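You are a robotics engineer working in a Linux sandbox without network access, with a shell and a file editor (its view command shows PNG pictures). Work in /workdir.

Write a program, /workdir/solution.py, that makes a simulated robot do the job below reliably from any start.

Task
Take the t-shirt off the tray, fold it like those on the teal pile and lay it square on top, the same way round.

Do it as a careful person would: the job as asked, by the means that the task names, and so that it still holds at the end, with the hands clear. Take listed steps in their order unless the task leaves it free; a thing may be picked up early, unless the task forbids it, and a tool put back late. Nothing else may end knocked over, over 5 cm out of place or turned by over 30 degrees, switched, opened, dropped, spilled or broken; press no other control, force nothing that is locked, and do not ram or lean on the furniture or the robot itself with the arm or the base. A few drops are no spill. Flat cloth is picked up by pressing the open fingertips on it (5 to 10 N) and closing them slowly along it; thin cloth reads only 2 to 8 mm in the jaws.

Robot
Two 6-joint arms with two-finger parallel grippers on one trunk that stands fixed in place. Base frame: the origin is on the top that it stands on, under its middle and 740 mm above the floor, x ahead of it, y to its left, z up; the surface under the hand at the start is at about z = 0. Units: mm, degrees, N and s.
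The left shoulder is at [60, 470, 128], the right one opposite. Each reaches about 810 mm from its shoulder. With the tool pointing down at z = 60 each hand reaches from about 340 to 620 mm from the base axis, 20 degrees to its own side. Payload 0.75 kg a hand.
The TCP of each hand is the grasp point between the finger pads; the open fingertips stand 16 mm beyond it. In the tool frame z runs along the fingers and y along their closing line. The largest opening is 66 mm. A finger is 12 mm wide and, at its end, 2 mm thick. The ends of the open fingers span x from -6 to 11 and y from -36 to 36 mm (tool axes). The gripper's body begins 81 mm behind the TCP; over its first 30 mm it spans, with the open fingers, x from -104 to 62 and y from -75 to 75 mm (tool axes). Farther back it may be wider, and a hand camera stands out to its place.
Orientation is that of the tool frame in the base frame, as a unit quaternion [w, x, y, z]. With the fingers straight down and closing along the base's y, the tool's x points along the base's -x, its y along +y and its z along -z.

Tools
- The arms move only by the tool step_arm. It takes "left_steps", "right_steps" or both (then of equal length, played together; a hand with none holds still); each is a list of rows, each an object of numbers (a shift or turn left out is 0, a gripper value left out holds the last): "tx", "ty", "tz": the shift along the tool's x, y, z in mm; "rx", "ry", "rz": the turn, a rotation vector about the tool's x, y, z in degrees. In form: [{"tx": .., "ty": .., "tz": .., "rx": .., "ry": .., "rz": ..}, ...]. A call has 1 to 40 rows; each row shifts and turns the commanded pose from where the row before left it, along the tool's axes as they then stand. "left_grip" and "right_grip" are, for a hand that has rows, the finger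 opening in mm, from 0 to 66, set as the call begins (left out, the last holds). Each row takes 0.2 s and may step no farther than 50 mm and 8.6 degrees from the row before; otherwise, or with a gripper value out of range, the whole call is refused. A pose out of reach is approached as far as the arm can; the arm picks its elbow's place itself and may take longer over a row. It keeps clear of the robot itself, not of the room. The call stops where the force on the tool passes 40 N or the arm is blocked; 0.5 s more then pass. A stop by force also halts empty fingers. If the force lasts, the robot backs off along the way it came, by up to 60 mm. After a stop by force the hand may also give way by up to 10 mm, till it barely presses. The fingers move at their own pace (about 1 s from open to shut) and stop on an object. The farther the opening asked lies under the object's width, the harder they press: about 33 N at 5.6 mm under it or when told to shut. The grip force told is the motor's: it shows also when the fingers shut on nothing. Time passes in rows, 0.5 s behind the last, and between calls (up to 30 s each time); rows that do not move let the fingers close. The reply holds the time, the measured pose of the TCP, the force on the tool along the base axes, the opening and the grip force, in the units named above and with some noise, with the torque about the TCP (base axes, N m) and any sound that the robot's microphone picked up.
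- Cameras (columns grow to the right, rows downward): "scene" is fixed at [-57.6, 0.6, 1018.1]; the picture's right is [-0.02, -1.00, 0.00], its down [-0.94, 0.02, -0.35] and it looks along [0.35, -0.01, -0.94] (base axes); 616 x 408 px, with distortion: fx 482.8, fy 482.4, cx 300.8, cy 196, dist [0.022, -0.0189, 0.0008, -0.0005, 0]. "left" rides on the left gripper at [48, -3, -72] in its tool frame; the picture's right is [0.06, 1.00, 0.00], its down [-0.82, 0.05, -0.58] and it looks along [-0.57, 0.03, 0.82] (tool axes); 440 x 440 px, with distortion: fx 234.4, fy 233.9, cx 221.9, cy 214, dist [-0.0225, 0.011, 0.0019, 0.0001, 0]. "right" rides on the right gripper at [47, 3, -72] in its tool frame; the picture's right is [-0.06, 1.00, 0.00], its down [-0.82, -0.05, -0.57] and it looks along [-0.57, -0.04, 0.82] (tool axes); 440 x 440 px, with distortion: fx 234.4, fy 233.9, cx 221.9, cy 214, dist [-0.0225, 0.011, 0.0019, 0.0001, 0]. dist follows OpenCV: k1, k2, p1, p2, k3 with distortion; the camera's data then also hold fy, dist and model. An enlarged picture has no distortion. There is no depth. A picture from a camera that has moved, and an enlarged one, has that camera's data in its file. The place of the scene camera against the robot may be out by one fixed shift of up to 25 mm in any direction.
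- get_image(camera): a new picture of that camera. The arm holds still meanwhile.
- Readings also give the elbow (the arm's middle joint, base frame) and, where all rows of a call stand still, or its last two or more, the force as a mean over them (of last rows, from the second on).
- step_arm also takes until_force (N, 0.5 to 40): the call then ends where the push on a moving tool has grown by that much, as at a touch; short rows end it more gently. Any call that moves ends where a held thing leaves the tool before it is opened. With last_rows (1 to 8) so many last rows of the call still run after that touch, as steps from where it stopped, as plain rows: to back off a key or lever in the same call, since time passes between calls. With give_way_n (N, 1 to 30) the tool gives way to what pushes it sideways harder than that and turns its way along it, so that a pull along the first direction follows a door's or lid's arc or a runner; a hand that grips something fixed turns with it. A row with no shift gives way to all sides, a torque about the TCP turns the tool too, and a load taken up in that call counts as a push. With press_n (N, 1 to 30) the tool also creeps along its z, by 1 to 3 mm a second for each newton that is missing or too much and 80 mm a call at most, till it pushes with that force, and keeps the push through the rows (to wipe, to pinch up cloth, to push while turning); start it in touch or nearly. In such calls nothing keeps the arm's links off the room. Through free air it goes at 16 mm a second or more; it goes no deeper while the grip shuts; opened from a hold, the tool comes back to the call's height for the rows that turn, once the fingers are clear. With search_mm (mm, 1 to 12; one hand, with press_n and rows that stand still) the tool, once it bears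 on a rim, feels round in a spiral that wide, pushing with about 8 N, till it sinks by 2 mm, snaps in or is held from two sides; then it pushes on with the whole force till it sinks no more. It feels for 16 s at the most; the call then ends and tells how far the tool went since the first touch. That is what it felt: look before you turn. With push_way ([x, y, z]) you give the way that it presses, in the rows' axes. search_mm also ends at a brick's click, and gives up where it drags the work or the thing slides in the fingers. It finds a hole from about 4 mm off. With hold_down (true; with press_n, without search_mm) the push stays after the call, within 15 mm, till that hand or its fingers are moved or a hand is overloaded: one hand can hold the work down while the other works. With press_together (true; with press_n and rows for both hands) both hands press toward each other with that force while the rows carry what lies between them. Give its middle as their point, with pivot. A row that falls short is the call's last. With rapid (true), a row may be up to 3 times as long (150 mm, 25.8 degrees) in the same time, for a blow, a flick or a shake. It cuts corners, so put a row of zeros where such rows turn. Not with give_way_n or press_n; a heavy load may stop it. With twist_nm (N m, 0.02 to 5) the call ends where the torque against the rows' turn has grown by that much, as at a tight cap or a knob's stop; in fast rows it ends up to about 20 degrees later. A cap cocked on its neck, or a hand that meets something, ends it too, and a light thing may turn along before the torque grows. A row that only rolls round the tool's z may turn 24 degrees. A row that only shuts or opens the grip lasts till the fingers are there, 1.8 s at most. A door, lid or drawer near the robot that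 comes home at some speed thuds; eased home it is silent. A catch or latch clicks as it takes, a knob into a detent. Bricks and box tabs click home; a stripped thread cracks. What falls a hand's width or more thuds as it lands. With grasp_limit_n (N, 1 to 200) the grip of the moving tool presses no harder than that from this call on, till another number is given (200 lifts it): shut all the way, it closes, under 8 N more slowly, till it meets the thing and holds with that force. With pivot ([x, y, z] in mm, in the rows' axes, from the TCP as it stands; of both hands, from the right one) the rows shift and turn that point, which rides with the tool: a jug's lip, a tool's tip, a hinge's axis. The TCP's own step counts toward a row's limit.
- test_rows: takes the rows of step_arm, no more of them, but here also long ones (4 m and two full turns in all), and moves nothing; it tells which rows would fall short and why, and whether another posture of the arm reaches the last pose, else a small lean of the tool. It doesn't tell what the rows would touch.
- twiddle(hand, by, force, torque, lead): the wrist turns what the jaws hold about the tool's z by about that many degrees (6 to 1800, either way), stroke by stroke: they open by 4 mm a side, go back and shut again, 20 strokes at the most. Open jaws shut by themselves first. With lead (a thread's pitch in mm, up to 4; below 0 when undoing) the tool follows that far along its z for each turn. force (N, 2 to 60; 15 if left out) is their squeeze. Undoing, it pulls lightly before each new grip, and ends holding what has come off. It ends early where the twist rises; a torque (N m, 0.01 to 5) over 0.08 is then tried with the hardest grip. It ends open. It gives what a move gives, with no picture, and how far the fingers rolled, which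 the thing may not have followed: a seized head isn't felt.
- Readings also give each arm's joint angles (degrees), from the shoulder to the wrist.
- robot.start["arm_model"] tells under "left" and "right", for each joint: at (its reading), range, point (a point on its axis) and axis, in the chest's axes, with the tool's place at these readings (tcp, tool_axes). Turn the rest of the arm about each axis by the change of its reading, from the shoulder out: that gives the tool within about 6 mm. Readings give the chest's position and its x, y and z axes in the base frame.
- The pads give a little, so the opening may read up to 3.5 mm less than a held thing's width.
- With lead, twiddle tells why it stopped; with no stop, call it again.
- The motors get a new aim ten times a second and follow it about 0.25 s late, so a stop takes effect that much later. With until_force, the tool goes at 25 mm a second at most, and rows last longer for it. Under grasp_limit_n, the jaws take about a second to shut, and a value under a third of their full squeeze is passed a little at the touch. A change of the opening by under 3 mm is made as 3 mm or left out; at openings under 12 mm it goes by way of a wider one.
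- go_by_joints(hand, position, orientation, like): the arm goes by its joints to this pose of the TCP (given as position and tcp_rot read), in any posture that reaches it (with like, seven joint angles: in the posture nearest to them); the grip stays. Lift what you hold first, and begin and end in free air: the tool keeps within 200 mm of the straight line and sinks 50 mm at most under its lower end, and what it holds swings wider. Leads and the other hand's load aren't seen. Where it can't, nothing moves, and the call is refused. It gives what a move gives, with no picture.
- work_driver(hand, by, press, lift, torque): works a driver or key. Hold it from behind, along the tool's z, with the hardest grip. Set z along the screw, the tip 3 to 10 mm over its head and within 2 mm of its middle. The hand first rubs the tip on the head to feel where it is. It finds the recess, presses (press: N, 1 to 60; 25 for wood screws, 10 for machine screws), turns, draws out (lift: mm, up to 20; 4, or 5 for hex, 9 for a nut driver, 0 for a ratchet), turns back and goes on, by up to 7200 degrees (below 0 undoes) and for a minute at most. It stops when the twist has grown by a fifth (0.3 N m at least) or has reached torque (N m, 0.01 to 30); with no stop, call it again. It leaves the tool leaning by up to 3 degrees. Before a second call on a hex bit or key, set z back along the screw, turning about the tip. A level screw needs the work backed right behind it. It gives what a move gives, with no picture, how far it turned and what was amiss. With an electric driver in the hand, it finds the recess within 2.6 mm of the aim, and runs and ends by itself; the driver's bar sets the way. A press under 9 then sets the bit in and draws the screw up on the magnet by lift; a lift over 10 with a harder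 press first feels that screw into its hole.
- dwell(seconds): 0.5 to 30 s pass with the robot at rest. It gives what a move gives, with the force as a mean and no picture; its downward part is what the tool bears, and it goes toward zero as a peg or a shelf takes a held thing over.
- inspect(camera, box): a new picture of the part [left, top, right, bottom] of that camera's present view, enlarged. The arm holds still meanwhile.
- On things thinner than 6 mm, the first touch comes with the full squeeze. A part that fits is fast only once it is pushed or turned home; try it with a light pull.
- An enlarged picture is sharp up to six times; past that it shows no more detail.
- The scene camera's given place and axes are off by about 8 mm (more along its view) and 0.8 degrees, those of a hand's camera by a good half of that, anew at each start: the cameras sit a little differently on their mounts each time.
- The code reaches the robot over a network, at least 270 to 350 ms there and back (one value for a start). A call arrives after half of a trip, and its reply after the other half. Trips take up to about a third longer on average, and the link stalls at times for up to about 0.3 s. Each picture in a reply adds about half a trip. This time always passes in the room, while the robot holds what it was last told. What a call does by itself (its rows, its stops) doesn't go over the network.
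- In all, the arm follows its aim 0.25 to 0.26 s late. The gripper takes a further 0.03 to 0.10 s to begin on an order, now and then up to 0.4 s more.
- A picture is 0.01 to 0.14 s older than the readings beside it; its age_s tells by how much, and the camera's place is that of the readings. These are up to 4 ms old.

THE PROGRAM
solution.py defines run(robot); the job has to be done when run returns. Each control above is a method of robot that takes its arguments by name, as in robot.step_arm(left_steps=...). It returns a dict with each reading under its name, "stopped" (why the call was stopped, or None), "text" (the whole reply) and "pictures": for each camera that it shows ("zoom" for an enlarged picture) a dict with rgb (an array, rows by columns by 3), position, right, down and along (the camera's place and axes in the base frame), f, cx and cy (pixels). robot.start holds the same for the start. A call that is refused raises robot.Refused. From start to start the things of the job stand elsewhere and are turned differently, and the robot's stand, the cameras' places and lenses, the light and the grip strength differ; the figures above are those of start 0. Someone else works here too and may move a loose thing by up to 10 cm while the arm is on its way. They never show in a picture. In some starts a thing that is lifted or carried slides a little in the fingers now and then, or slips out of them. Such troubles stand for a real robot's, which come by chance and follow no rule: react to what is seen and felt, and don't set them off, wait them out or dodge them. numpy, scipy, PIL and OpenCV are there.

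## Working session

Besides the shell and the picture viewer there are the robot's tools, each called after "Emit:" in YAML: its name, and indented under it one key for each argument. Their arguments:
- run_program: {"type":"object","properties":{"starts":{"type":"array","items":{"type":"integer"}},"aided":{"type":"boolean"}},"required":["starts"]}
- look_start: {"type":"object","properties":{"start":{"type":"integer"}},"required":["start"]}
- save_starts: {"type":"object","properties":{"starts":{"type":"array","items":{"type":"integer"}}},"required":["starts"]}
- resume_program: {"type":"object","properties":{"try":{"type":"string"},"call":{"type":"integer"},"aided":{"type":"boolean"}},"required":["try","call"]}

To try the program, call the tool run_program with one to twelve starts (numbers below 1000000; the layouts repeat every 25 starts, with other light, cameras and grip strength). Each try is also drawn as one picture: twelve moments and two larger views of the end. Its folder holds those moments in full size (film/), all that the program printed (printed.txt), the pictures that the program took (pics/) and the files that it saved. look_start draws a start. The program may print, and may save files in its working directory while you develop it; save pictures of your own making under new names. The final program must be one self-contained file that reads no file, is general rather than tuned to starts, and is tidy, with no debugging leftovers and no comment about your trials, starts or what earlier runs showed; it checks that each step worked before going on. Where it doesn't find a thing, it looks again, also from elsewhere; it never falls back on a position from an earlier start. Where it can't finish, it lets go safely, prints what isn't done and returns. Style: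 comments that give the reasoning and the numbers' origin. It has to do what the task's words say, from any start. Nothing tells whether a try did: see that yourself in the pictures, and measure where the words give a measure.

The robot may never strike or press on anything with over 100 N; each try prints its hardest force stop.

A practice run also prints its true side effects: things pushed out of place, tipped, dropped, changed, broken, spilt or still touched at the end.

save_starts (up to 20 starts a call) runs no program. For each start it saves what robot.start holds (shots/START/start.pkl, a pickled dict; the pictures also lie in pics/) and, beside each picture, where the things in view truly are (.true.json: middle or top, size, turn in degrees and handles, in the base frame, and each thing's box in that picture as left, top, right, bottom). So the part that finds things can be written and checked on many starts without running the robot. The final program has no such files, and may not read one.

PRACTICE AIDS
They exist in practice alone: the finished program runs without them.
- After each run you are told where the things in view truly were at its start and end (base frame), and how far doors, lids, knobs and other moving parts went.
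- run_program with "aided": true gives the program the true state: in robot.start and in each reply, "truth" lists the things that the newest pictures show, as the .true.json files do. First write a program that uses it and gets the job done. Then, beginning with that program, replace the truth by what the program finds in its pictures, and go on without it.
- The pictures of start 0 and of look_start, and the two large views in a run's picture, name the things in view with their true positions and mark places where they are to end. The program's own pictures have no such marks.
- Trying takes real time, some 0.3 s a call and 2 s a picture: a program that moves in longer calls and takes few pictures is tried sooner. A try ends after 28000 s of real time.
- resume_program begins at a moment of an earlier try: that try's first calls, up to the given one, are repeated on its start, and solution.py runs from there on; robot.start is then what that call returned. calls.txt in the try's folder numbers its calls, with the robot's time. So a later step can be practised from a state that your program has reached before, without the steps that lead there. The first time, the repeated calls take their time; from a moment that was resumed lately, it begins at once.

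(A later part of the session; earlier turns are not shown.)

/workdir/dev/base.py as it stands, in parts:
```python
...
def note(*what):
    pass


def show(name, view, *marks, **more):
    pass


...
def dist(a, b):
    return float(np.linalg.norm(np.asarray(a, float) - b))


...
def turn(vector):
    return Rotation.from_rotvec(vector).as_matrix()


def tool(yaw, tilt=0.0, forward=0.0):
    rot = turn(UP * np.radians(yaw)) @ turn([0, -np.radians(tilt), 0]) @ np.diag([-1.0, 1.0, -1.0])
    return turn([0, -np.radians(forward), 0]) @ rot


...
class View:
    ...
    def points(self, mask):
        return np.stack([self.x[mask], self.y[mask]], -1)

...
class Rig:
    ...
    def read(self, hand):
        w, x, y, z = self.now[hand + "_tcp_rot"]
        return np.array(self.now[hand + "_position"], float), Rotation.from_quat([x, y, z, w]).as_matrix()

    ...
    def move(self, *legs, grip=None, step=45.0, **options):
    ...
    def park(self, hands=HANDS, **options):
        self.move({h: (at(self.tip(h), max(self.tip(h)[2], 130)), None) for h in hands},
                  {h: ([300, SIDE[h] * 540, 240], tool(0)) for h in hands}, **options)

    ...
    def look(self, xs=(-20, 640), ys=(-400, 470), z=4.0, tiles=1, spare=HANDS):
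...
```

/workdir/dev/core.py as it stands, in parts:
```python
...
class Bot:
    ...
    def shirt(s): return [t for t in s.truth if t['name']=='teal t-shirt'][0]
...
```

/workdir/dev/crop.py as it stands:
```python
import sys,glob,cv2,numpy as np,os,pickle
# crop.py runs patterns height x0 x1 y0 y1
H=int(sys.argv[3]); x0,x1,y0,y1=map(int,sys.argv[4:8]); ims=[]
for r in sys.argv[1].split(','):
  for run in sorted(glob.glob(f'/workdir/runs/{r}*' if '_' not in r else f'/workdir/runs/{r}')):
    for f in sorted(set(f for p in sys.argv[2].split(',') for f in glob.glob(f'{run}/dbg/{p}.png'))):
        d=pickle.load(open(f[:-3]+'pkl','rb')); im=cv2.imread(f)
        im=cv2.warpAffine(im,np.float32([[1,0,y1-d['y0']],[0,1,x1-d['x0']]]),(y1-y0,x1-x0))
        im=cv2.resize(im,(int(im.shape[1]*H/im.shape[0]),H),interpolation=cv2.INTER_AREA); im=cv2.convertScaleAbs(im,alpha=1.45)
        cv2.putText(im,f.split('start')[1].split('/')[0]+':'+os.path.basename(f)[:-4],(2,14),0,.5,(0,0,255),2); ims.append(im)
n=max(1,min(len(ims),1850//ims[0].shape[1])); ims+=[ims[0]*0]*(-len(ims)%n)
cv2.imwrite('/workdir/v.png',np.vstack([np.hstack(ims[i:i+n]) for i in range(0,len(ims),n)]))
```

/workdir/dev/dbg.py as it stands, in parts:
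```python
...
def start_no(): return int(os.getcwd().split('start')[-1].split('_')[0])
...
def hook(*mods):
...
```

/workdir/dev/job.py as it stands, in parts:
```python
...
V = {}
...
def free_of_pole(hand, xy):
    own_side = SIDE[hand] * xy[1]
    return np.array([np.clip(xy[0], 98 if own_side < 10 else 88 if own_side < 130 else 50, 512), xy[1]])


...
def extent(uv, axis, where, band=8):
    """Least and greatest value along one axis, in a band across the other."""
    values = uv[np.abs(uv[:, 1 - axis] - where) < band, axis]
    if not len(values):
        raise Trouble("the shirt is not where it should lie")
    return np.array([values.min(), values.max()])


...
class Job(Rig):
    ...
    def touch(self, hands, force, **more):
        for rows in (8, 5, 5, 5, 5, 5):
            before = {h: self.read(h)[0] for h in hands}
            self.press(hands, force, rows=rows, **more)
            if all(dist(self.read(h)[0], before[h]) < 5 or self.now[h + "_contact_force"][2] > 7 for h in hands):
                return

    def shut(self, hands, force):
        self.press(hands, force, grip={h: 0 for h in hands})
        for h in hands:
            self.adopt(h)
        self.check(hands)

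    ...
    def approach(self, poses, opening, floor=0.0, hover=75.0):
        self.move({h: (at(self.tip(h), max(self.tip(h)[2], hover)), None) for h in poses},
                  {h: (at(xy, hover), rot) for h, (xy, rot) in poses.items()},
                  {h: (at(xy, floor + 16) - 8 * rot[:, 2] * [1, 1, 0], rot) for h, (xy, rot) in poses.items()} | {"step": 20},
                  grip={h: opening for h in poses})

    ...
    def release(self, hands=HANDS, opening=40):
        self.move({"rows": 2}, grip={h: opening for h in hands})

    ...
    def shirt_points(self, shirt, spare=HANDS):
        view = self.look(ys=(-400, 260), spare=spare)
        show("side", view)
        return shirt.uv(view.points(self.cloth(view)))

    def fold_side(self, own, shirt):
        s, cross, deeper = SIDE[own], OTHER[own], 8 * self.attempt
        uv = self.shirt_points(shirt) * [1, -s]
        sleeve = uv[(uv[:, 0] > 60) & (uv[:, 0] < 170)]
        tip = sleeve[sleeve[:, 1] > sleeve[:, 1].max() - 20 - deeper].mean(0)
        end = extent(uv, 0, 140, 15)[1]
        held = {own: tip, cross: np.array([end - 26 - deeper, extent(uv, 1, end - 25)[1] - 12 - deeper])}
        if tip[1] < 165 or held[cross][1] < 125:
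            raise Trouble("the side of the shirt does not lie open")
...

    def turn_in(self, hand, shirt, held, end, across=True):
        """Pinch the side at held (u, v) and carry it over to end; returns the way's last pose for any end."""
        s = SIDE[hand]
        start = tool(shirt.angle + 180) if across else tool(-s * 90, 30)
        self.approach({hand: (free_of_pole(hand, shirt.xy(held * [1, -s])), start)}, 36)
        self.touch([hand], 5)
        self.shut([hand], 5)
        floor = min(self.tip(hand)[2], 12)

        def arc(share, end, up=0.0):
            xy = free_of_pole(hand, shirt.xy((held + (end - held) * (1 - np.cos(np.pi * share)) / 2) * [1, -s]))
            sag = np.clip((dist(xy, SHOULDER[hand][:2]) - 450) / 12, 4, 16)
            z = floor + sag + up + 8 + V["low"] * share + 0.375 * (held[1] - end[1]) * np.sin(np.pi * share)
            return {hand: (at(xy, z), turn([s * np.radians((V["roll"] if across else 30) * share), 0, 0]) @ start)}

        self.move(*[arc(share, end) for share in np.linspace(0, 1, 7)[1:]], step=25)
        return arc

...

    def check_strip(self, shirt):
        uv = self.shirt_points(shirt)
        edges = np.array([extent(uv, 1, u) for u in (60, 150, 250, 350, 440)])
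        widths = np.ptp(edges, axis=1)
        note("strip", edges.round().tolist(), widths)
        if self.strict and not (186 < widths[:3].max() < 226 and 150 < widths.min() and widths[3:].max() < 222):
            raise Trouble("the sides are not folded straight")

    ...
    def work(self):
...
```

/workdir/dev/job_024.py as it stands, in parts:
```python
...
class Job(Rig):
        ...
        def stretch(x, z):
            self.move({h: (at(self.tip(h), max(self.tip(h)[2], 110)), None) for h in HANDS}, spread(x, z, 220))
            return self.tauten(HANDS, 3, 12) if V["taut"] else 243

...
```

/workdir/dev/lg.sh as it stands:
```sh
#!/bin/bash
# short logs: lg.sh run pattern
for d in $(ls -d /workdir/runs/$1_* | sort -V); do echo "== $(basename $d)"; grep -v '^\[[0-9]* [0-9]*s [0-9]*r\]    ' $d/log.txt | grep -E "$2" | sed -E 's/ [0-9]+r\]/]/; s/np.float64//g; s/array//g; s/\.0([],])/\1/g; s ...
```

View /workdir/v.png

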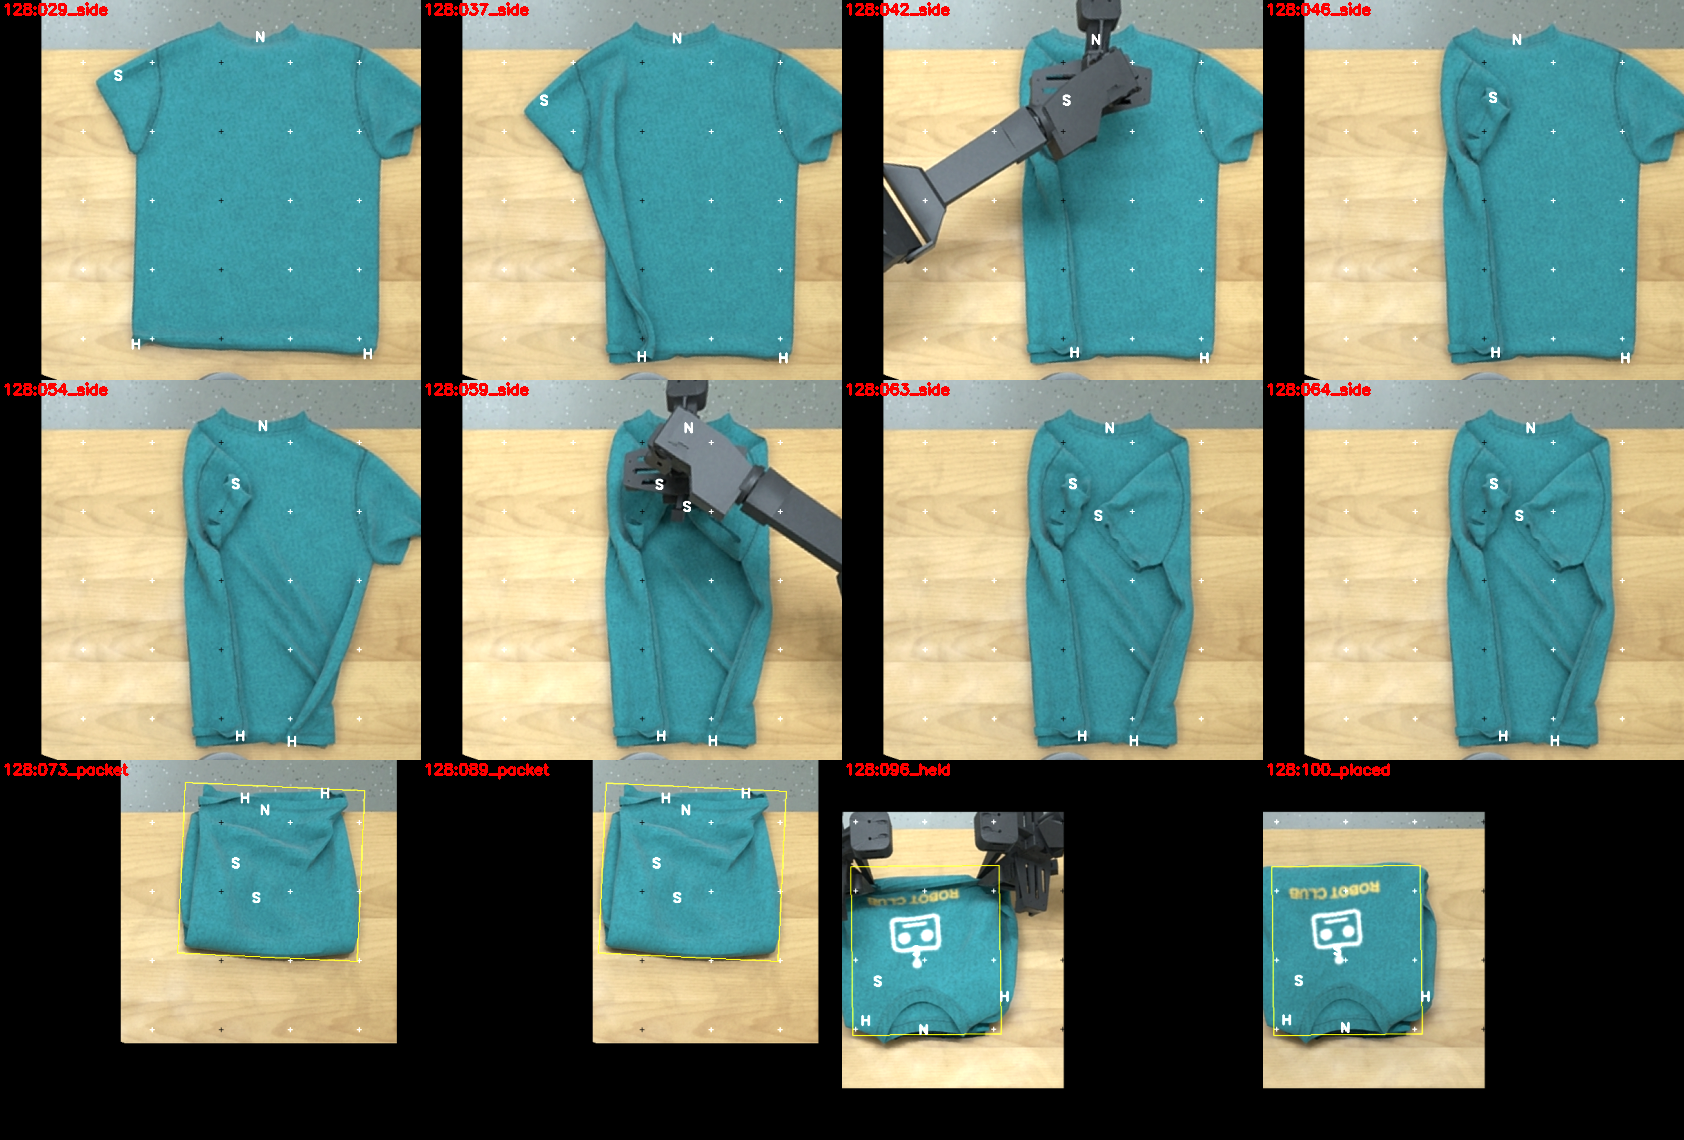

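```bash
cd /workdir; awk '/corner left/{p=1} /strip/{p=0} p' runs/033_start128/log.txt | sed -E 's/ [0-9]+r\]/]/; s/  +/ /g; s/\.[0-9]//g' | cut -c1-110; grep -A9 'footprint \[31[46]' runs/033_start128/log.txt | sed -E 's/ [0-9]+r\]/]/; s/  +/ /g; s/\.[0-9]//g' | cut -c1-110
```

```text
[29 247s] corner left 462 178
[30 253s] l [113 121 16] F[ 1 -0 3] g35/0
[31 256s] l [112 120. 3] F[ 1 -0 11. ] g35/0
[32 258s] l [112 120 3] F[-1 1 10] g2/22
[33 262s] l [104 -5 19] F[-1 14 -0] g2/22
[34 263s] l [104. -5 18] F[-1 13 -0] g24/0
[35 264s] l [104 -48 23] F[-1 16 -0] g24/0
[36 269s] l [297 540 234] F[-4 -2. -4] g24/0
[37 269s] sleeve left [140 212. ]
[38 273s] l [429. 158 13] F[ 2. -1 3] g36/0
[39 276s] l [429 157 6] F[ 1 0 10] g35/0
[40 278s] l [428 155 6] F[ 2 -3 9. ] g2/22
[41 282s] l [425. -11 27. ] F[-7 12 0] g2/22
[42 282s] excess [ 3. 8. 94. 109. 109. 111.] -141 [140 38. ]
[43 284s] l [426 -12 25] F[ 1 -0 2] g30/0
[44 286s] l [425 -48 34] F[-4 7 -1] g30/0
[45 290s] l [299 537 233] F[ 0 0 -5] g30/0
[46 290s] corner right 476 169
[47 294s] r [ 95 -207 16. ] F[-0 1 4. ] g35/0
[48 297s] r [ 94 -206 4] F[ 0. -1 14] g34/0
[49 300s] r [ 94 -206 3] F[-0 -0 8] g3/22
[50 303s] r [ 89 -106 22] F[-1 -9 -0] g3/23
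[51 304s] r [ 89. -105 22. ] F[-0 -8 0] g24/0
[52 306s] r [ 91 -61 22] F[ -0 -10 -0] g24/0
[53 310s] r [ 295 -539 237. ] F[-4 1 -5] g24/0
[54 310s] sleeve right [162 247]
[55 314s] r [ 400. -303 16] F[1 0 3] g36/0
[56 317s] r [ 400 -302 4] F[ 0 0 12] g36/0
[57 320s] r [ 399 -301 4] F[-1 -0 9] g2/22
[58 324s] r [404 -59 25] F[-2 -3 1] g2/22
[59 324s] excess [ 93. 109. 129. 130. 131. 130.] -15 [162 2]
[60 326s] r [404 -59 21] F[3 4 2] g30/0
[61 328s] r [402 -25 20] F[-0 -0 -4] g30/0
[62 332s] r [ 299 -536 229] F[-0 0 -4] g30/0
[81 377s] footprint [316 583] -0 [233 213]
[82 383s] l [317 735 16] F[1. 1 3] g65/0
[83 385s] l [317 735 8] F[1 0 3] g65/0
[84 387s] l [317 735 4. ] F[1 2 3] g65/0
[85 394s] l [311 309 4] F[-5 3 2] g65/0
[86 395s] l [317 345 158] F[ 1 -0 -4] g65/0
[87 399s] l [300 534. 235] F[-6 -1 -4] g65/0
[88 399s] footprint [314 198] 0 [236 211]
[90 405s] l [328 0 20] F[ 1 -1 4] g43/0 r [ 316 -145 14] F[1 1 5. ] g44/0
[91 407s] l [328 0 18. ] F[-0 2 5] g43/0 r [ 316 -145 13] F[ 0 -1 8] g44/0
[92 414s] l [328 -1 15] F[-1 4 6] g7/8 r [ 316 -145. 12] F[ 1 -0 7] g4/22
[93 418s] l [393 -4. 306] F[-0 -0 -2] g7/8 r [ 393 -146 332] F[-8 -5 -8] g4/22
[94 422s] l [164 256 299] F[ 3 -3 5. ] g7/8 r [176 113 298] F[1 3 4] g4/23
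[95 428s] l [400 271 66] F[-7 1 0] g7/8 r [411 124 62] F[-11 -13 1] g4/22
[96 428s] held [20 14. ] 4 [-111 2] 3
[97 431s] l [401 272 66] F[-6 1 0] g34/0 r [417. 124 63. ] F[2 2 2] g34/0
[98 433s] l [443 275 110] F[-0 -0 -5] g34/0 r [456 127 88] F[ 4 5 -4] g34/0
--
[100 438s] footprint [316 198] 1 [249 260]
[100 438s] judge collar [-105 4] slant 3 spacing 59 [-124. -129] [127 130]
[100 438s] the shirt does not lie square on the pile
[100 438s] TS [{'name': 'teal t-shirt', 'centre': [327, 208, 50], 'corners': [[433, 82, 48], [429, 319, 62], [
[101 444s] l [317 45 11] F[ 1 -2 3] g65/0
[102 447s] l [316 45 3] F[ 1 -1 10] g65/0
[103 453s] l [313 467 3] F[ 8 -3 -0] g65/0
[104 455s] l [313 432. 163] F[ 0 -0 -4] g65/0
[105 458s] l [294 540 241] F[-5 -1 -5] g65/0
[107 461s] l [167. 401 316] F[ 1 -0 -5] g65/0
```

```bash
cd /workdir; python3 - <<'E'
s=open('dev/job.py').read()
a=s.index("    def turn_in(self"); b=s.index("    def check_strip")
s=s[:a]+'''    def turn_in(self, hand, shirt, held, end, stretch, wanted):
        s, start = SIDE[hand], tool(shirt.angle + 180)
        self.approach({hand: (free_of_pole(hand, shirt.xy(held * [1, -s])), start)}, 36)
        self.touch([hand], 5)
        self.shut([hand], 5)
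        floor = min(self.tip(hand)[2], 12)

        def arc(share, beyond=0.0, up=0.0):
            xy = free_of_pole(hand, shirt.xy((held + (end - held) * (1 - np.cos(np.pi * share)) / 2 - [0, beyond]) * [1, -s]))
            sag = np.clip((dist(xy, SHOULDER[hand][:2]) - 450) / 12, 4, 20)
            z = floor + sag + up + 8 + 10 * share + 0.375 * (held[1] - end[1]) * np.sin(np.pi * share)
            return {hand: (at(xy, z), turn([s * np.radians(20 * share), 0, 0]) @ start)}

        self.move(*[arc(share) for share in np.linspace(0, 1, 7)[1:]], step=25)
        beyond = 0
        for _ in range(3):
            u, v = (self.shirt_points(shirt, spare=()) * [1, -s]).T
            excess = v[(u > stretch[0]) & (u < stretch[1])].max() - wanted
            note("excess", round(excess), beyond, [round(v[np.abs(u - a) < 2].max(initial=0)) for a in range(40, 480, 30)])
            if excess < 3:
                break
            beyond = min(beyond + min(1.8 * excess, 35), end[1] + 60)
            self.move(arc(1, beyond), step=15)
        self.release([hand], 24)
        self.move(arc(1, beyond + 42, 5), step=15)
        self.park([hand])

    def fold_corner(self, hand, shirt):
        s, deeper = SIDE[hand], 6 * self.attempt
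        uv = self.shirt_points(shirt) * [1, -s]
        outer = uv[(uv[:, 0] > 380) & (uv[:, 1] > 60)]
        corner = outer[np.argmax(outer.sum(1))]
        u = extent(uv, 0, corner[1] - 25)[1] - 15 - deeper
        held = np.array([u, extent(uv, 1, u - 5, 6)[1] - 12 - deeper])
        end = np.array([extent(uv, 0, 30)[1] - 15 + V["pull"], V["hem"]])
        note("corner", hand, held, end)
        self.turn_in(hand, shirt, held, end, (370, 480), 99)

    def fold_sleeve(self, hand, shirt):
        s, deeper = SIDE[hand], 8 * self.attempt
        uv = self.shirt_points(shirt) * [1, -s]
        sleeve = uv[(uv[:, 0] > 60) & (uv[:, 0] < 170)]
        held = sleeve[sleeve[:, 1] > sleeve[:, 1].max() - 20 - deeper].mean(0)
        note("sleeve", hand, held)
        self.turn_in(hand, shirt, held, np.array([held[0], 2 * V["top"] - held[1]]), (20, 110), 104)

'''+s[b:]
s=s.replace("self.look(ys=(-400, 260), spare=spare)","self.look(ys=(-400, 260), spare=spare)")
open('dev/job.py','w').write(s)
E
cat > dev/V.json <<'E'
{"order":["sleeve","corner"],"pull":0,"hem":45,"top":112,"bias":1,"near":8,"half":21,"taut":6,"line":270,"held":24,"from":-25,"tries":6,"rounds":5,"stop":"packet"}
E
cd dev; sed -i 's/hem=92/hem=45/' t6.py; python3 t6.py 21 | tail -2
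```

```text
hem
the shirt does not lie square on the pile
```

Emit:
resume_program:
  try: "032_start128"
  call: 80
  aided: true

```text
start 128: the program ran to its end; ended at 317 s after 51 calls; force stops 0; side effects: none; picture: runs/034_start128/film.png
truly, at the start (base frame, mm): teal t-shirt middle [271.0, -178.0, 32.0], its own corners (two of the hem, then the upper outer ends) [[347.0, -262.0, 6.0], [294.0, -122.0, 5.0], [288.0, -141.0, 24.0], [274.0, -267.0, 5.0]], the middle of its top edge [215.0, -134.0, 9.0], 21% lying open; folded teal t-shirt middle [321.0, 583.0, 31.0], turned 91.0 degrees; folded teal t-shirt middle [313.0, 578.0, 10.0], turned 89.0 degrees; laundry tray middle [268.0, -178.0, 11.0], turned 69.0 degrees
truly, at the end (base frame, mm): teal t-shirt middle [415.0, -59.0, 12.0], its own corners (two of the hem, then the upper outer ends) [[538.0, -132.0, 3.0], [536.0, -18.0, -7.0], [457.0, -47.0, 10.0], [415.0, -36.0, 20.0]], the middle of its top edge [528.0, -47.0, -7.0], 28% lying open; folded teal t-shirt middle [321.0, 583.0, 31.0], turned 91.0 degrees; folded teal t-shirt middle [313.0, 578.0, 10.0], turned 89.0 degrees; laundry tray middle [355.0, -488.0, 11.0], turned 88.0 degrees
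```

```bash
cd /workdir; dev/lg.sh 034 'TROUBLE|corner|sleeve|excess|strip|packet|judge|held|Error|laid|footpr' 190; python3 dev/crop.py 034 '*side,*packet,*held,*placed' 380 40 590 -320 210
```

```text
== 034_start128
[0 200s] {'order': ['sleeve', 'corner'], 'pull': 0, 'hem': 45, 'top': 112, 'bias': 1, 'near': 8, 'half': 21, 'taut': 6, 'line': 270, 'held': 24, 'from': -25, 'tries': 6, 'rounds': 5, 'stop':
[2 200s] laid [566.1 -57.5] 179.0 [477.6 482.3 485.8] 352 236 2
[3 200s] sleeve left [105.8 223.4]
[8 216s] excess -125 0 [0, 0, 0, 0, 7, 94, 105, 106, 110, 112, 115, 130, 146, 162, 172]
[12 224s] corner left [457.7 160.5] [467.7 45. ]
[17 237s] excess -1 0 [99, 100, 103, 104, 104, 104, 105, 103, 102, 100, 100, 98, 96, 95, 0]
[21 245s] sleeve right [129.3 249.7]
[26 258s] excess -143 0 [0, 0, 0, 24, 112, 117, 119, 122, 124, 128, 131, 133, 136, 140, 141]
[30 266s] corner right [483.1 130. ] [475.6 45. ]
[35 278s] excess 5 0 [110, 112, 114, 115, 115, 117, 119, 117, 113, 110, 108, 104, 101, 0, 0]
[37 279s] excess 1 9.0 [109, 112, 114, 115, 114, 117, 117, 114, 109, 106, 103, 100, 100, 96, 0]
[41 287s] strip [[-98, 112], [-104, 116], [-106, 121], [-103, 114], [-98, 105]] [210. 220.3 227.1 217.1 203.1]
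[50 316s] packet [429.2 -63.4] -1.0 [246.7 236.5] fill 0.8 fold [252. 260. 256.] edges [[-104, 104], [-109, 120], [-110, 125]]
```

View /workdir/v.png

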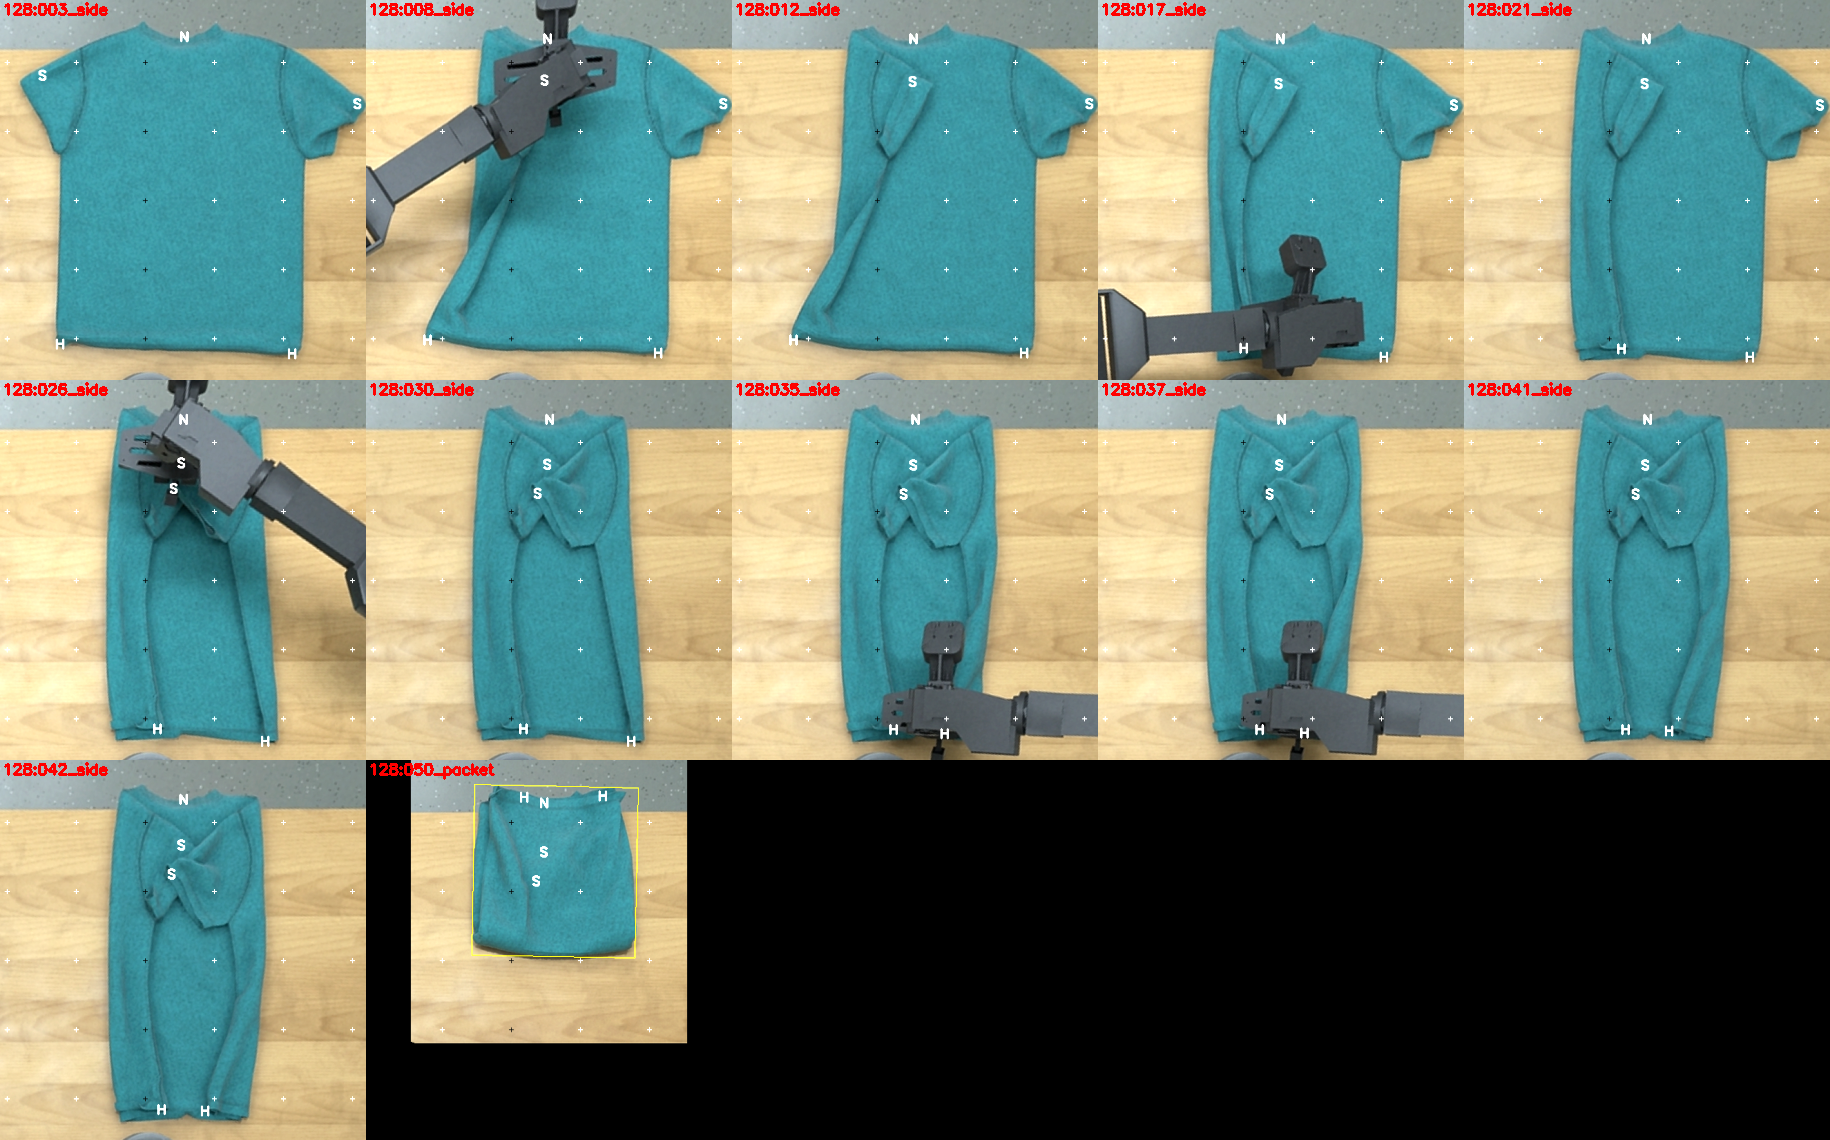

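```bash
cd /workdir; cp solution.py dev/stub_resume.py; python3 - <<'E'
s=open('dev/job.py').read()
s=s.replace('''            u, v = (self.shirt_points(shirt, spare=()) * [1, -s]).T
''','''            view = self.look(ys=(-400, 260), spare=())
            show("hold", view)
            u, v = (shirt.uv(view.points(ndimage.binary_opening(view.teal, iterations=2))) * [1, -s]).T
''')
s=s.replace('''end = np.array([extent(uv, 0, 30)[1] - 15 + V["pull"], V["hem"]])''','''end = np.array([max(u, extent(uv, 0, 30)[1] - 15) + V["pull"], V["hem"]])''')
s=s.replace("(370, 480), 99)","(380, 480), V['hemw'])").replace("(20, 110), 104)","(20, 200), V['topw'])")
s=s.replace('''np.array([held[0], 2 * V["top"] - held[1]])''','''np.array([held[0] - V["span"], 2 * V["top"] - held[1]])''')
a=s.index("    def fold_side(self"); b=s.index("    def turn_in")
s=s[:a]+s[b:]
open('dev/job.py','w').write(s)
E
cat > solution.py <<'E'
import os,sys,traceback,json,glob; sys.path.insert(0,'/workdir/dev')
import base,shape,job,dbg
from job import *
dbg.hook(base,shape,job)
def run(robot):
    try: go(robot)
    except Exception: dbg.note(traceback.format_exc()[-700:])
def go(robot):
    k=dbg.start_no()%12
    V.update(order=('sleeve','corner'),pull=[0,7][k%2],span=[0,10][k//2%2],hem=40,hemw=95,top=109,topw=101,bias=1,near=7,half=21,taut=6,line=270,held=24,tries=6,rounds=5,**{'from':-25})
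    j=Job(robot); dbg.note(V)
    judge,stack,strip=j.judge,j.fold_and_stack,j.check_strip
    def judged():
        try: judge()
        finally:
            dbg.note('TS',[t for t in j.truth if t['name']=='teal t-shirt'],[(t['centre'],t['yaw']) for t in j.truth if 'folded' in t['name']]); dbg.note('CK placed',j.n)
        dbg.note('GOOD')
    def fold_and_stack():
        if j.now['clock']>250: return
        dbg.note('ROUND',j.attempt); stack()
    def check_strip(shirt):
        j.strict=False; strip(shirt)
    j.judge,j.fold_and_stack,j.check_strip=judged,fold_and_stack,check_strip
    j.work(); dbg.note('END')
E
cd dev; sed -i 's/hem=45/hem=45,hemw=95,topw=101/' t6.py; python3 t6.py 21 | tail -2; cp job.py job_035.py
```

```text
hem
the shirt does not lie square on the pile
```

Emit:
run_program:
  starts: [136,137,138,139,140,141,142,143,144,145,146,147]
  aided: true

```text
start 136: the program ran to its end; ended at 769 s after 309 calls; force stops 0; side effects: none; picture: runs/035_start136/film.png
truly, at the start (base frame, mm): teal t-shirt middle [315.0, -205.0, 32.0], its own corners (two of the hem, then the upper outer ends) [[423.0, -237.0, 6.0], [306.0, -145.0, 5.0], [311.0, -164.0, 24.0], [364.0, -279.0, 5.0]], the middle of its top edge [245.0, -196.0, 9.0], 21% lying open; folded teal t-shirt middle [321.0, 583.0, 31.0], turned 91.0 degrees; folded teal t-shirt middle [313.0, 578.0, 10.0], turned 89.0 degrees; laundry tray middle [313.0, -206.0, 11.0], turned 100.0 degrees
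truly, at the end (base frame, mm): teal t-shirt middle [263.0, 154.0, 21.0], its own corners (two of the hem, then the upper outer ends) [[232.0, 164.0, 14.0], [284.0, 102.0, 2.0], [348.0, 47.0, 8.0], [245.0, 164.0, 1.0]], the middle of its top edge [349.0, 111.0, 3.0], 29% lying open; laundry tray middle [308.0, -206.0, 11.0], turned 100.0 degrees; folded teal t-shirt middle [321.0, 583.0, 31.0], turned 91.0 degrees; folded teal t-shirt middle [313.0, 578.0, 10.0], turned 89.0 degrees

start 137: the program ran to its end; ended at 475 s after 190 calls; force stops 0; side effects: none; picture: runs/035_start137/film.png
truly, at the start (base frame, mm): teal t-shirt middle [299.0, -127.0, 32.0], its own corners (two of the hem, then the upper outer ends) [[411.0, -143.0, 6.0], [282.0, -69.0, 5.0], [289.0, -87.0, 24.0], [358.0, -194.0, 5.0]], the middle of its top edge [228.0, -129.0, 9.0], 21% lying open; folded teal t-shirt middle [321.0, 583.0, 31.0], turned 91.0 degrees; folded teal t-shirt middle [313.0, 578.0, 10.0], turned 89.0 degrees; laundry tray middle [297.0, -128.0, 11.0], turned 108.0 degrees
truly, at the end (base frame, mm): teal t-shirt middle [338.0, 586.0, 52.0], its own corners (two of the hem, then the upper outer ends) [[247.0, 496.0, 47.0], [261.0, 642.0, 50.0], [279.0, 644.0, 58.0], [258.0, 507.0, 52.0]], the middle of its top edge [202.0, 601.0, 40.0], 31% lying open; laundry tray middle [305.0, -135.0, 11.0], turned 106.0 degrees; folded teal t-shirt middle [319.0, 592.0, 10.0], turned 83.0 degrees

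start 138: the program ran to its end; ended at 380 s after 144 calls; force stops 0; side effects: none; picture: runs/035_start138/film.png
truly, at the start (base frame, mm): teal t-shirt middle [297.0, -231.0, 32.0], its own corners (two of the hem, then the upper outer ends) [[406.0, -260.0, 6.0], [286.0, -172.0, 5.0], [291.0, -190.0, 24.0], [348.0, -304.0, 5.0]], the middle of its top edge [226.0, -225.0, 9.0], 21% lying open; folded teal t-shirt middle [321.0, 583.0, 31.0], turned 91.0 degrees; folded teal t-shirt middle [313.0, 578.0, 10.0], turned 89.0 degrees; laundry tray middle [295.0, -232.0, 11.0], turned 102.0 degrees
truly, at the end (base frame, mm): teal t-shirt middle [309.0, -13.0, 10.0], its own corners (two of the hem, then the upper outer ends) [[123.0, -197.0, 2.0], [89.0, 107.0, 3.0], [455.0, 175.0, 9.0], [434.0, -84.0, 8.0]], the middle of its top edge [526.0, -29.0, 16.0], 62% lying open; laundry tray middle [308.0, -236.0, 11.0], turned 97.0 degrees; folded teal t-shirt middle [321.0, 583.0, 31.0], turned 91.0 degrees; folded teal t-shirt middle [313.0, 578.0, 10.0], turned 89.0 degrees

start 139: the program ran to its end; ended at 493 s after 202 calls; force stops 1, the hardest at 40 N; side effects: none; picture: runs/035_start139/film.png
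truly, at the start (base frame, mm): teal t-shirt middle [265.0, -196.0, 32.0], its own corners (two of the hem, then the upper outer ends) [[347.0, -274.0, 6.0], [284.0, -138.0, 5.0], [280.0, -157.0, 24.0], [275.0, -284.0, 5.0]], the middle of its top edge [206.0, -156.0, 9.0], 21% lying open; folded teal t-shirt middle [321.0, 583.0, 31.0], turned 91.0 degrees; folded teal t-shirt middle [313.0, 578.0, 10.0], turned 89.0 degrees; laundry tray middle [263.0, -196.0, 11.0], turned 73.0 degrees
truly, at the end (base frame, mm): teal t-shirt middle [342.0, 576.0, 52.0], its own corners (two of the hem, then the upper outer ends) [[260.0, 464.0, 2.0], [285.0, 611.0, 44.0], [282.0, 622.0, 49.0], [267.0, 600.0, 43.0]], the middle of its top edge [213.0, 603.0, 21.0], 31% lying open; laundry tray middle [259.0, -207.0, 11.0], turned 72.0 degrees

start 140: the program ran to its end; ended at 478 s after 189 calls; force stops 0; side effects: none; picture: runs/035_start140/film.png
truly, at the start (base frame, mm): teal t-shirt middle [272.0, -146.0, 32.0], its own corners (two of the hem, then the upper outer ends) [[367.0, -206.0, 6.0], [280.0, -85.0, 5.0], [279.0, -105.0, 24.0], [298.0, -231.0, 5.0]], the middle of its top edge [207.0, -118.0, 9.0], 21% lying open; folded teal t-shirt middle [321.0, 583.0, 31.0], turned 91.0 degrees; folded teal t-shirt middle [313.0, 578.0, 10.0], turned 89.0 degrees; laundry tray middle [270.0, -146.0, 11.0], turned 84.0 degrees
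truly, at the end (base frame, mm): teal t-shirt middle [336.0, 578.0, 54.0], its own corners (two of the hem, then the upper outer ends) [[246.0, 486.0, 48.0], [272.0, 627.0, 57.0], [262.0, 584.0, 55.0], [272.0, 532.0, 49.0]], the middle of its top edge [200.0, 575.0, 40.0], 29% lying open; laundry tray middle [266.0, -146.0, 11.0], turned 85.0 degrees; folded teal t-shirt middle [323.0, 584.0, 31.0], turned 87.0 degrees; folded teal t-shirt middle [313.0, 577.0, 10.0], turned 88.0 degrees

start 141: the program ran to its end; ended at 473 s after 185 calls; force stops 0; side effects: none; picture: runs/035_start141/film.png
truly, at the start (base frame, mm): teal t-shirt middle [292.0, -145.0, 32.0], its own corners (two of the hem, then the upper outer ends) [[373.0, -222.0, 6.0], [311.0, -87.0, 5.0], [306.0, -106.0, 24.0], [301.0, -233.0, 5.0]], the middle of its top edge [233.0, -105.0, 9.0], 21% lying open; folded teal t-shirt middle [321.0, 583.0, 31.0], turned 91.0 degrees; folded teal t-shirt middle [313.0, 578.0, 10.0], turned 89.0 degrees; laundry tray middle [289.0, -144.0, 11.0], turned 73.0 degrees
truly, at the end (base frame, mm): teal t-shirt middle [346.0, 580.0, 51.0], its own corners (two of the hem, then the upper outer ends) [[258.0, 466.0, 19.0], [271.0, 656.0, 48.0], [287.0, 613.0, 51.0], [260.0, 538.0, 45.0]], the middle of its top edge [214.0, 611.0, 30.0], 32% lying open; laundry tray middle [292.0, -151.0, 11.0], turned 70.0 degrees; folded teal t-shirt middle [337.0, 588.0, 10.0], turned 80.0 degrees

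start 142: the program ran to its end; ended at 582 s after 233 calls; force stops 0; side effects: none; picture: runs/035_start142/film.png
truly, at the start (base frame, mm): teal t-shirt middle [287.0, -216.0, 32.0], its own corners (two of the hem, then the upper outer ends) [[397.0, -244.0, 6.0], [276.0, -156.0, 5.0], [281.0, -175.0, 24.0], [339.0, -288.0, 5.0]], the middle of its top edge [216.0, -210.0, 9.0], 21% lying open; folded teal t-shirt middle [321.0, 583.0, 31.0], turned 91.0 degrees; folded teal t-shirt middle [313.0, 578.0, 10.0], turned 89.0 degrees; laundry tray middle [285.0, -217.0, 11.0], turned 102.0 degrees
truly, at the end (base frame, mm): teal t-shirt middle [330.0, 583.0, 54.0], its own corners (two of the hem, then the upper outer ends) [[240.0, 484.0, 46.0], [272.0, 705.0, 37.0], [298.0, 585.0, 61.0], [244.0, 587.0, 46.0]], the middle of its top edge [199.0, 588.0, 28.0], 31% lying open; laundry tray middle [279.0, -225.0, 11.0], turned 103.0 degrees; folded teal t-shirt middle [328.0, 582.0, 31.0], turned 86.0 degrees; folded teal t-shirt middle [317.0, 577.0, 10.0], turned 87.0 degrees

start 143: the program ran to its end; ended at 472 s after 187 calls; force stops 0; side effects: none; picture: runs/035_start143/film.png
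truly, at the start (base frame, mm): teal t-shirt middle [297.0, -144.0, 32.0], its own corners (two of the hem, then the upper outer ends) [[401.0, -188.0, 6.0], [295.0, -84.0, 5.0], [297.0, -103.0, 24.0], [337.0, -224.0, 5.0]], the middle of its top edge [228.0, -128.0, 9.0], 21% lying open; folded teal t-shirt middle [321.0, 583.0, 31.0], turned 91.0 degrees; folded teal t-shirt middle [313.0, 578.0, 10.0], turned 89.0 degrees; laundry tray middle [295.0, -145.0, 11.0], turned 93.0 degrees
truly, at the end (base frame, mm): teal t-shirt middle [316.0, 584.0, 54.0], its own corners (two of the hem, then the upper outer ends) [[239.0, 504.0, 47.0], [218.0, 633.0, 52.0], [247.0, 572.0, 62.0], [244.0, 550.0, 55.0]], the middle of its top edge [189.0, 572.0, 40.0], 29% lying open; laundry tray middle [291.0, -151.0, 11.0], turned 96.0 degrees; folded teal t-shirt middle [309.0, 591.0, 31.0], turned 94.0 degrees; folded teal t-shirt middle [294.0, 579.0, 10.0], turned 94.0 degrees

start 144: the program ran to its end; ended at 459 s after 186 calls; force stops 0; side effects: none; picture: runs/035_start144/film.png
truly, at the start (base frame, mm): teal t-shirt middle [265.0, -167.0, 32.0], its own corners (two of the hem, then the upper outer ends) [[375.0, -193.0, 6.0], [252.0, -108.0, 5.0], [258.0, -127.0, 24.0], [318.0, -239.0, 5.0]], the middle of its top edge [194.0, -163.0, 9.0], 21% lying open; folded teal t-shirt middle [321.0, 583.0, 31.0], turned 91.0 degrees; folded teal t-shirt middle [313.0, 578.0, 10.0], turned 89.0 degrees; laundry tray middle [263.0, -168.0, 11.0], turned 104.0 degrees
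truly, at the end (base frame, mm): teal t-shirt middle [327.0, 583.0, 51.0], its own corners (two of the hem, then the upper outer ends) [[279.0, 468.0, 2.0], [262.0, 652.0, 45.0], [255.0, 614.0, 49.0], [256.0, 524.0, 42.0]], the middle of its top edge [188.0, 563.0, 24.0], 33% lying open; laundry tray middle [275.0, -165.0, 11.0], turned 96.0 degrees; folded teal t-shirt middle [307.0, 582.0, 10.0], turned 91.0 degrees

start 145: the program ran to its end; ended at 619 s after 231 calls; force stops 0; side effects: none; picture: runs/035_start145/film.png
truly, at the start (base frame, mm): teal t-shirt middle [270.0, -181.0, 32.0], its own corners (two of the hem, then the upper outer ends) [[370.0, -234.0, 6.0], [273.0, -121.0, 5.0], [274.0, -140.0, 24.0], [304.0, -264.0, 5.0]], the middle of its top edge [203.0, -159.0, 9.0], 21% lying open; folded teal t-shirt middle [321.0, 583.0, 31.0], turned 91.0 degrees; folded teal t-shirt middle [313.0, 578.0, 10.0], turned 89.0 degrees; laundry tray middle [268.0, -182.0, 11.0], turned 89.0 degrees
truly, at the end (base frame, mm): teal t-shirt middle [338.0, 576.0, 53.0], its own corners (two of the hem, then the upper outer ends) [[266.0, 451.0, 14.0], [259.0, 656.0, 45.0], [265.0, 627.0, 42.0], [270.0, 551.0, 48.0]], the middle of its top edge [206.0, 578.0, 20.0], 31% lying open; laundry tray middle [266.0, -187.0, 11.0], turned 89.0 degrees; folded teal t-shirt middle [329.0, 581.0, 10.0], turned 85.0 degrees

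start 146: the program ran to its end; ended at 446 s after 184 calls; force stops 0; side effects: none; picture: runs/035_start146/film.png
truly, at the start (base frame, mm): teal t-shirt middle [262.0, -160.0, 32.0], its own corners (two of the hem, then the upper outer ends) [[372.0, -182.0, 6.0], [247.0, -101.0, 5.0], [253.0, -119.0, 24.0], [316.0, -230.0, 5.0]], the middle of its top edge [190.0, -157.0, 9.0], 21% lying open; folded teal t-shirt middle [321.0, 583.0, 31.0], turned 91.0 degrees; folded teal t-shirt middle [313.0, 578.0, 10.0], turned 89.0 degrees; laundry tray middle [259.0, -161.0, 11.0], turned 105.0 degrees
truly, at the end (base frame, mm): teal t-shirt middle [328.0, 576.0, 53.0], its own corners (two of the hem, then the upper outer ends) [[252.0, 471.0, 2.0], [267.0, 606.0, 45.0], [253.0, 598.0, 47.0], [265.0, 586.0, 43.0]], the middle of its top edge [195.0, 579.0, 22.0], 30% lying open; laundry tray middle [266.0, -166.0, 11.0], turned 101.0 degrees

start 147: the program ran to its end; ended at 680 s after 267 calls; force stops 1, the hardest at 40 N; side effects: club pile was pushed out of place; picture: runs/035_start147/film.png
truly, at the start (base frame, mm): teal t-shirt middle [306.0, -166.0, 32.0], its own corners (two of the hem, then the upper outer ends) [[411.0, -208.0, 6.0], [303.0, -106.0, 5.0], [306.0, -125.0, 24.0], [348.0, -245.0, 5.0]], the middle of its top edge [237.0, -151.0, 9.0], 21% lying open; folded teal t-shirt middle [321.0, 583.0, 31.0], turned 91.0 degrees; folded teal t-shirt middle [313.0, 578.0, 10.0], turned 89.0 degrees; laundry tray middle [304.0, -167.0, 11.0], turned 95.0 degrees
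truly, at the end (base frame, mm): teal t-shirt middle [335.0, 491.0, 28.0], its own corners (two of the hem, then the upper outer ends) [[307.0, 454.0, 3.0], [291.0, 549.0, 16.0], [294.0, 509.0, 6.0], [312.0, 533.0, 38.0]], the middle of its top edge [226.0, 517.0, 18.0], 17% lying open; laundry tray middle [357.0, -485.0, 11.0], turned 92.0 degrees; folded teal t-shirt middle [417.0, 630.0, 31.0], turned 53.0 degrees; folded teal t-shirt middle [410.0, 617.0, 10.0], turned 52.0 degrees
```

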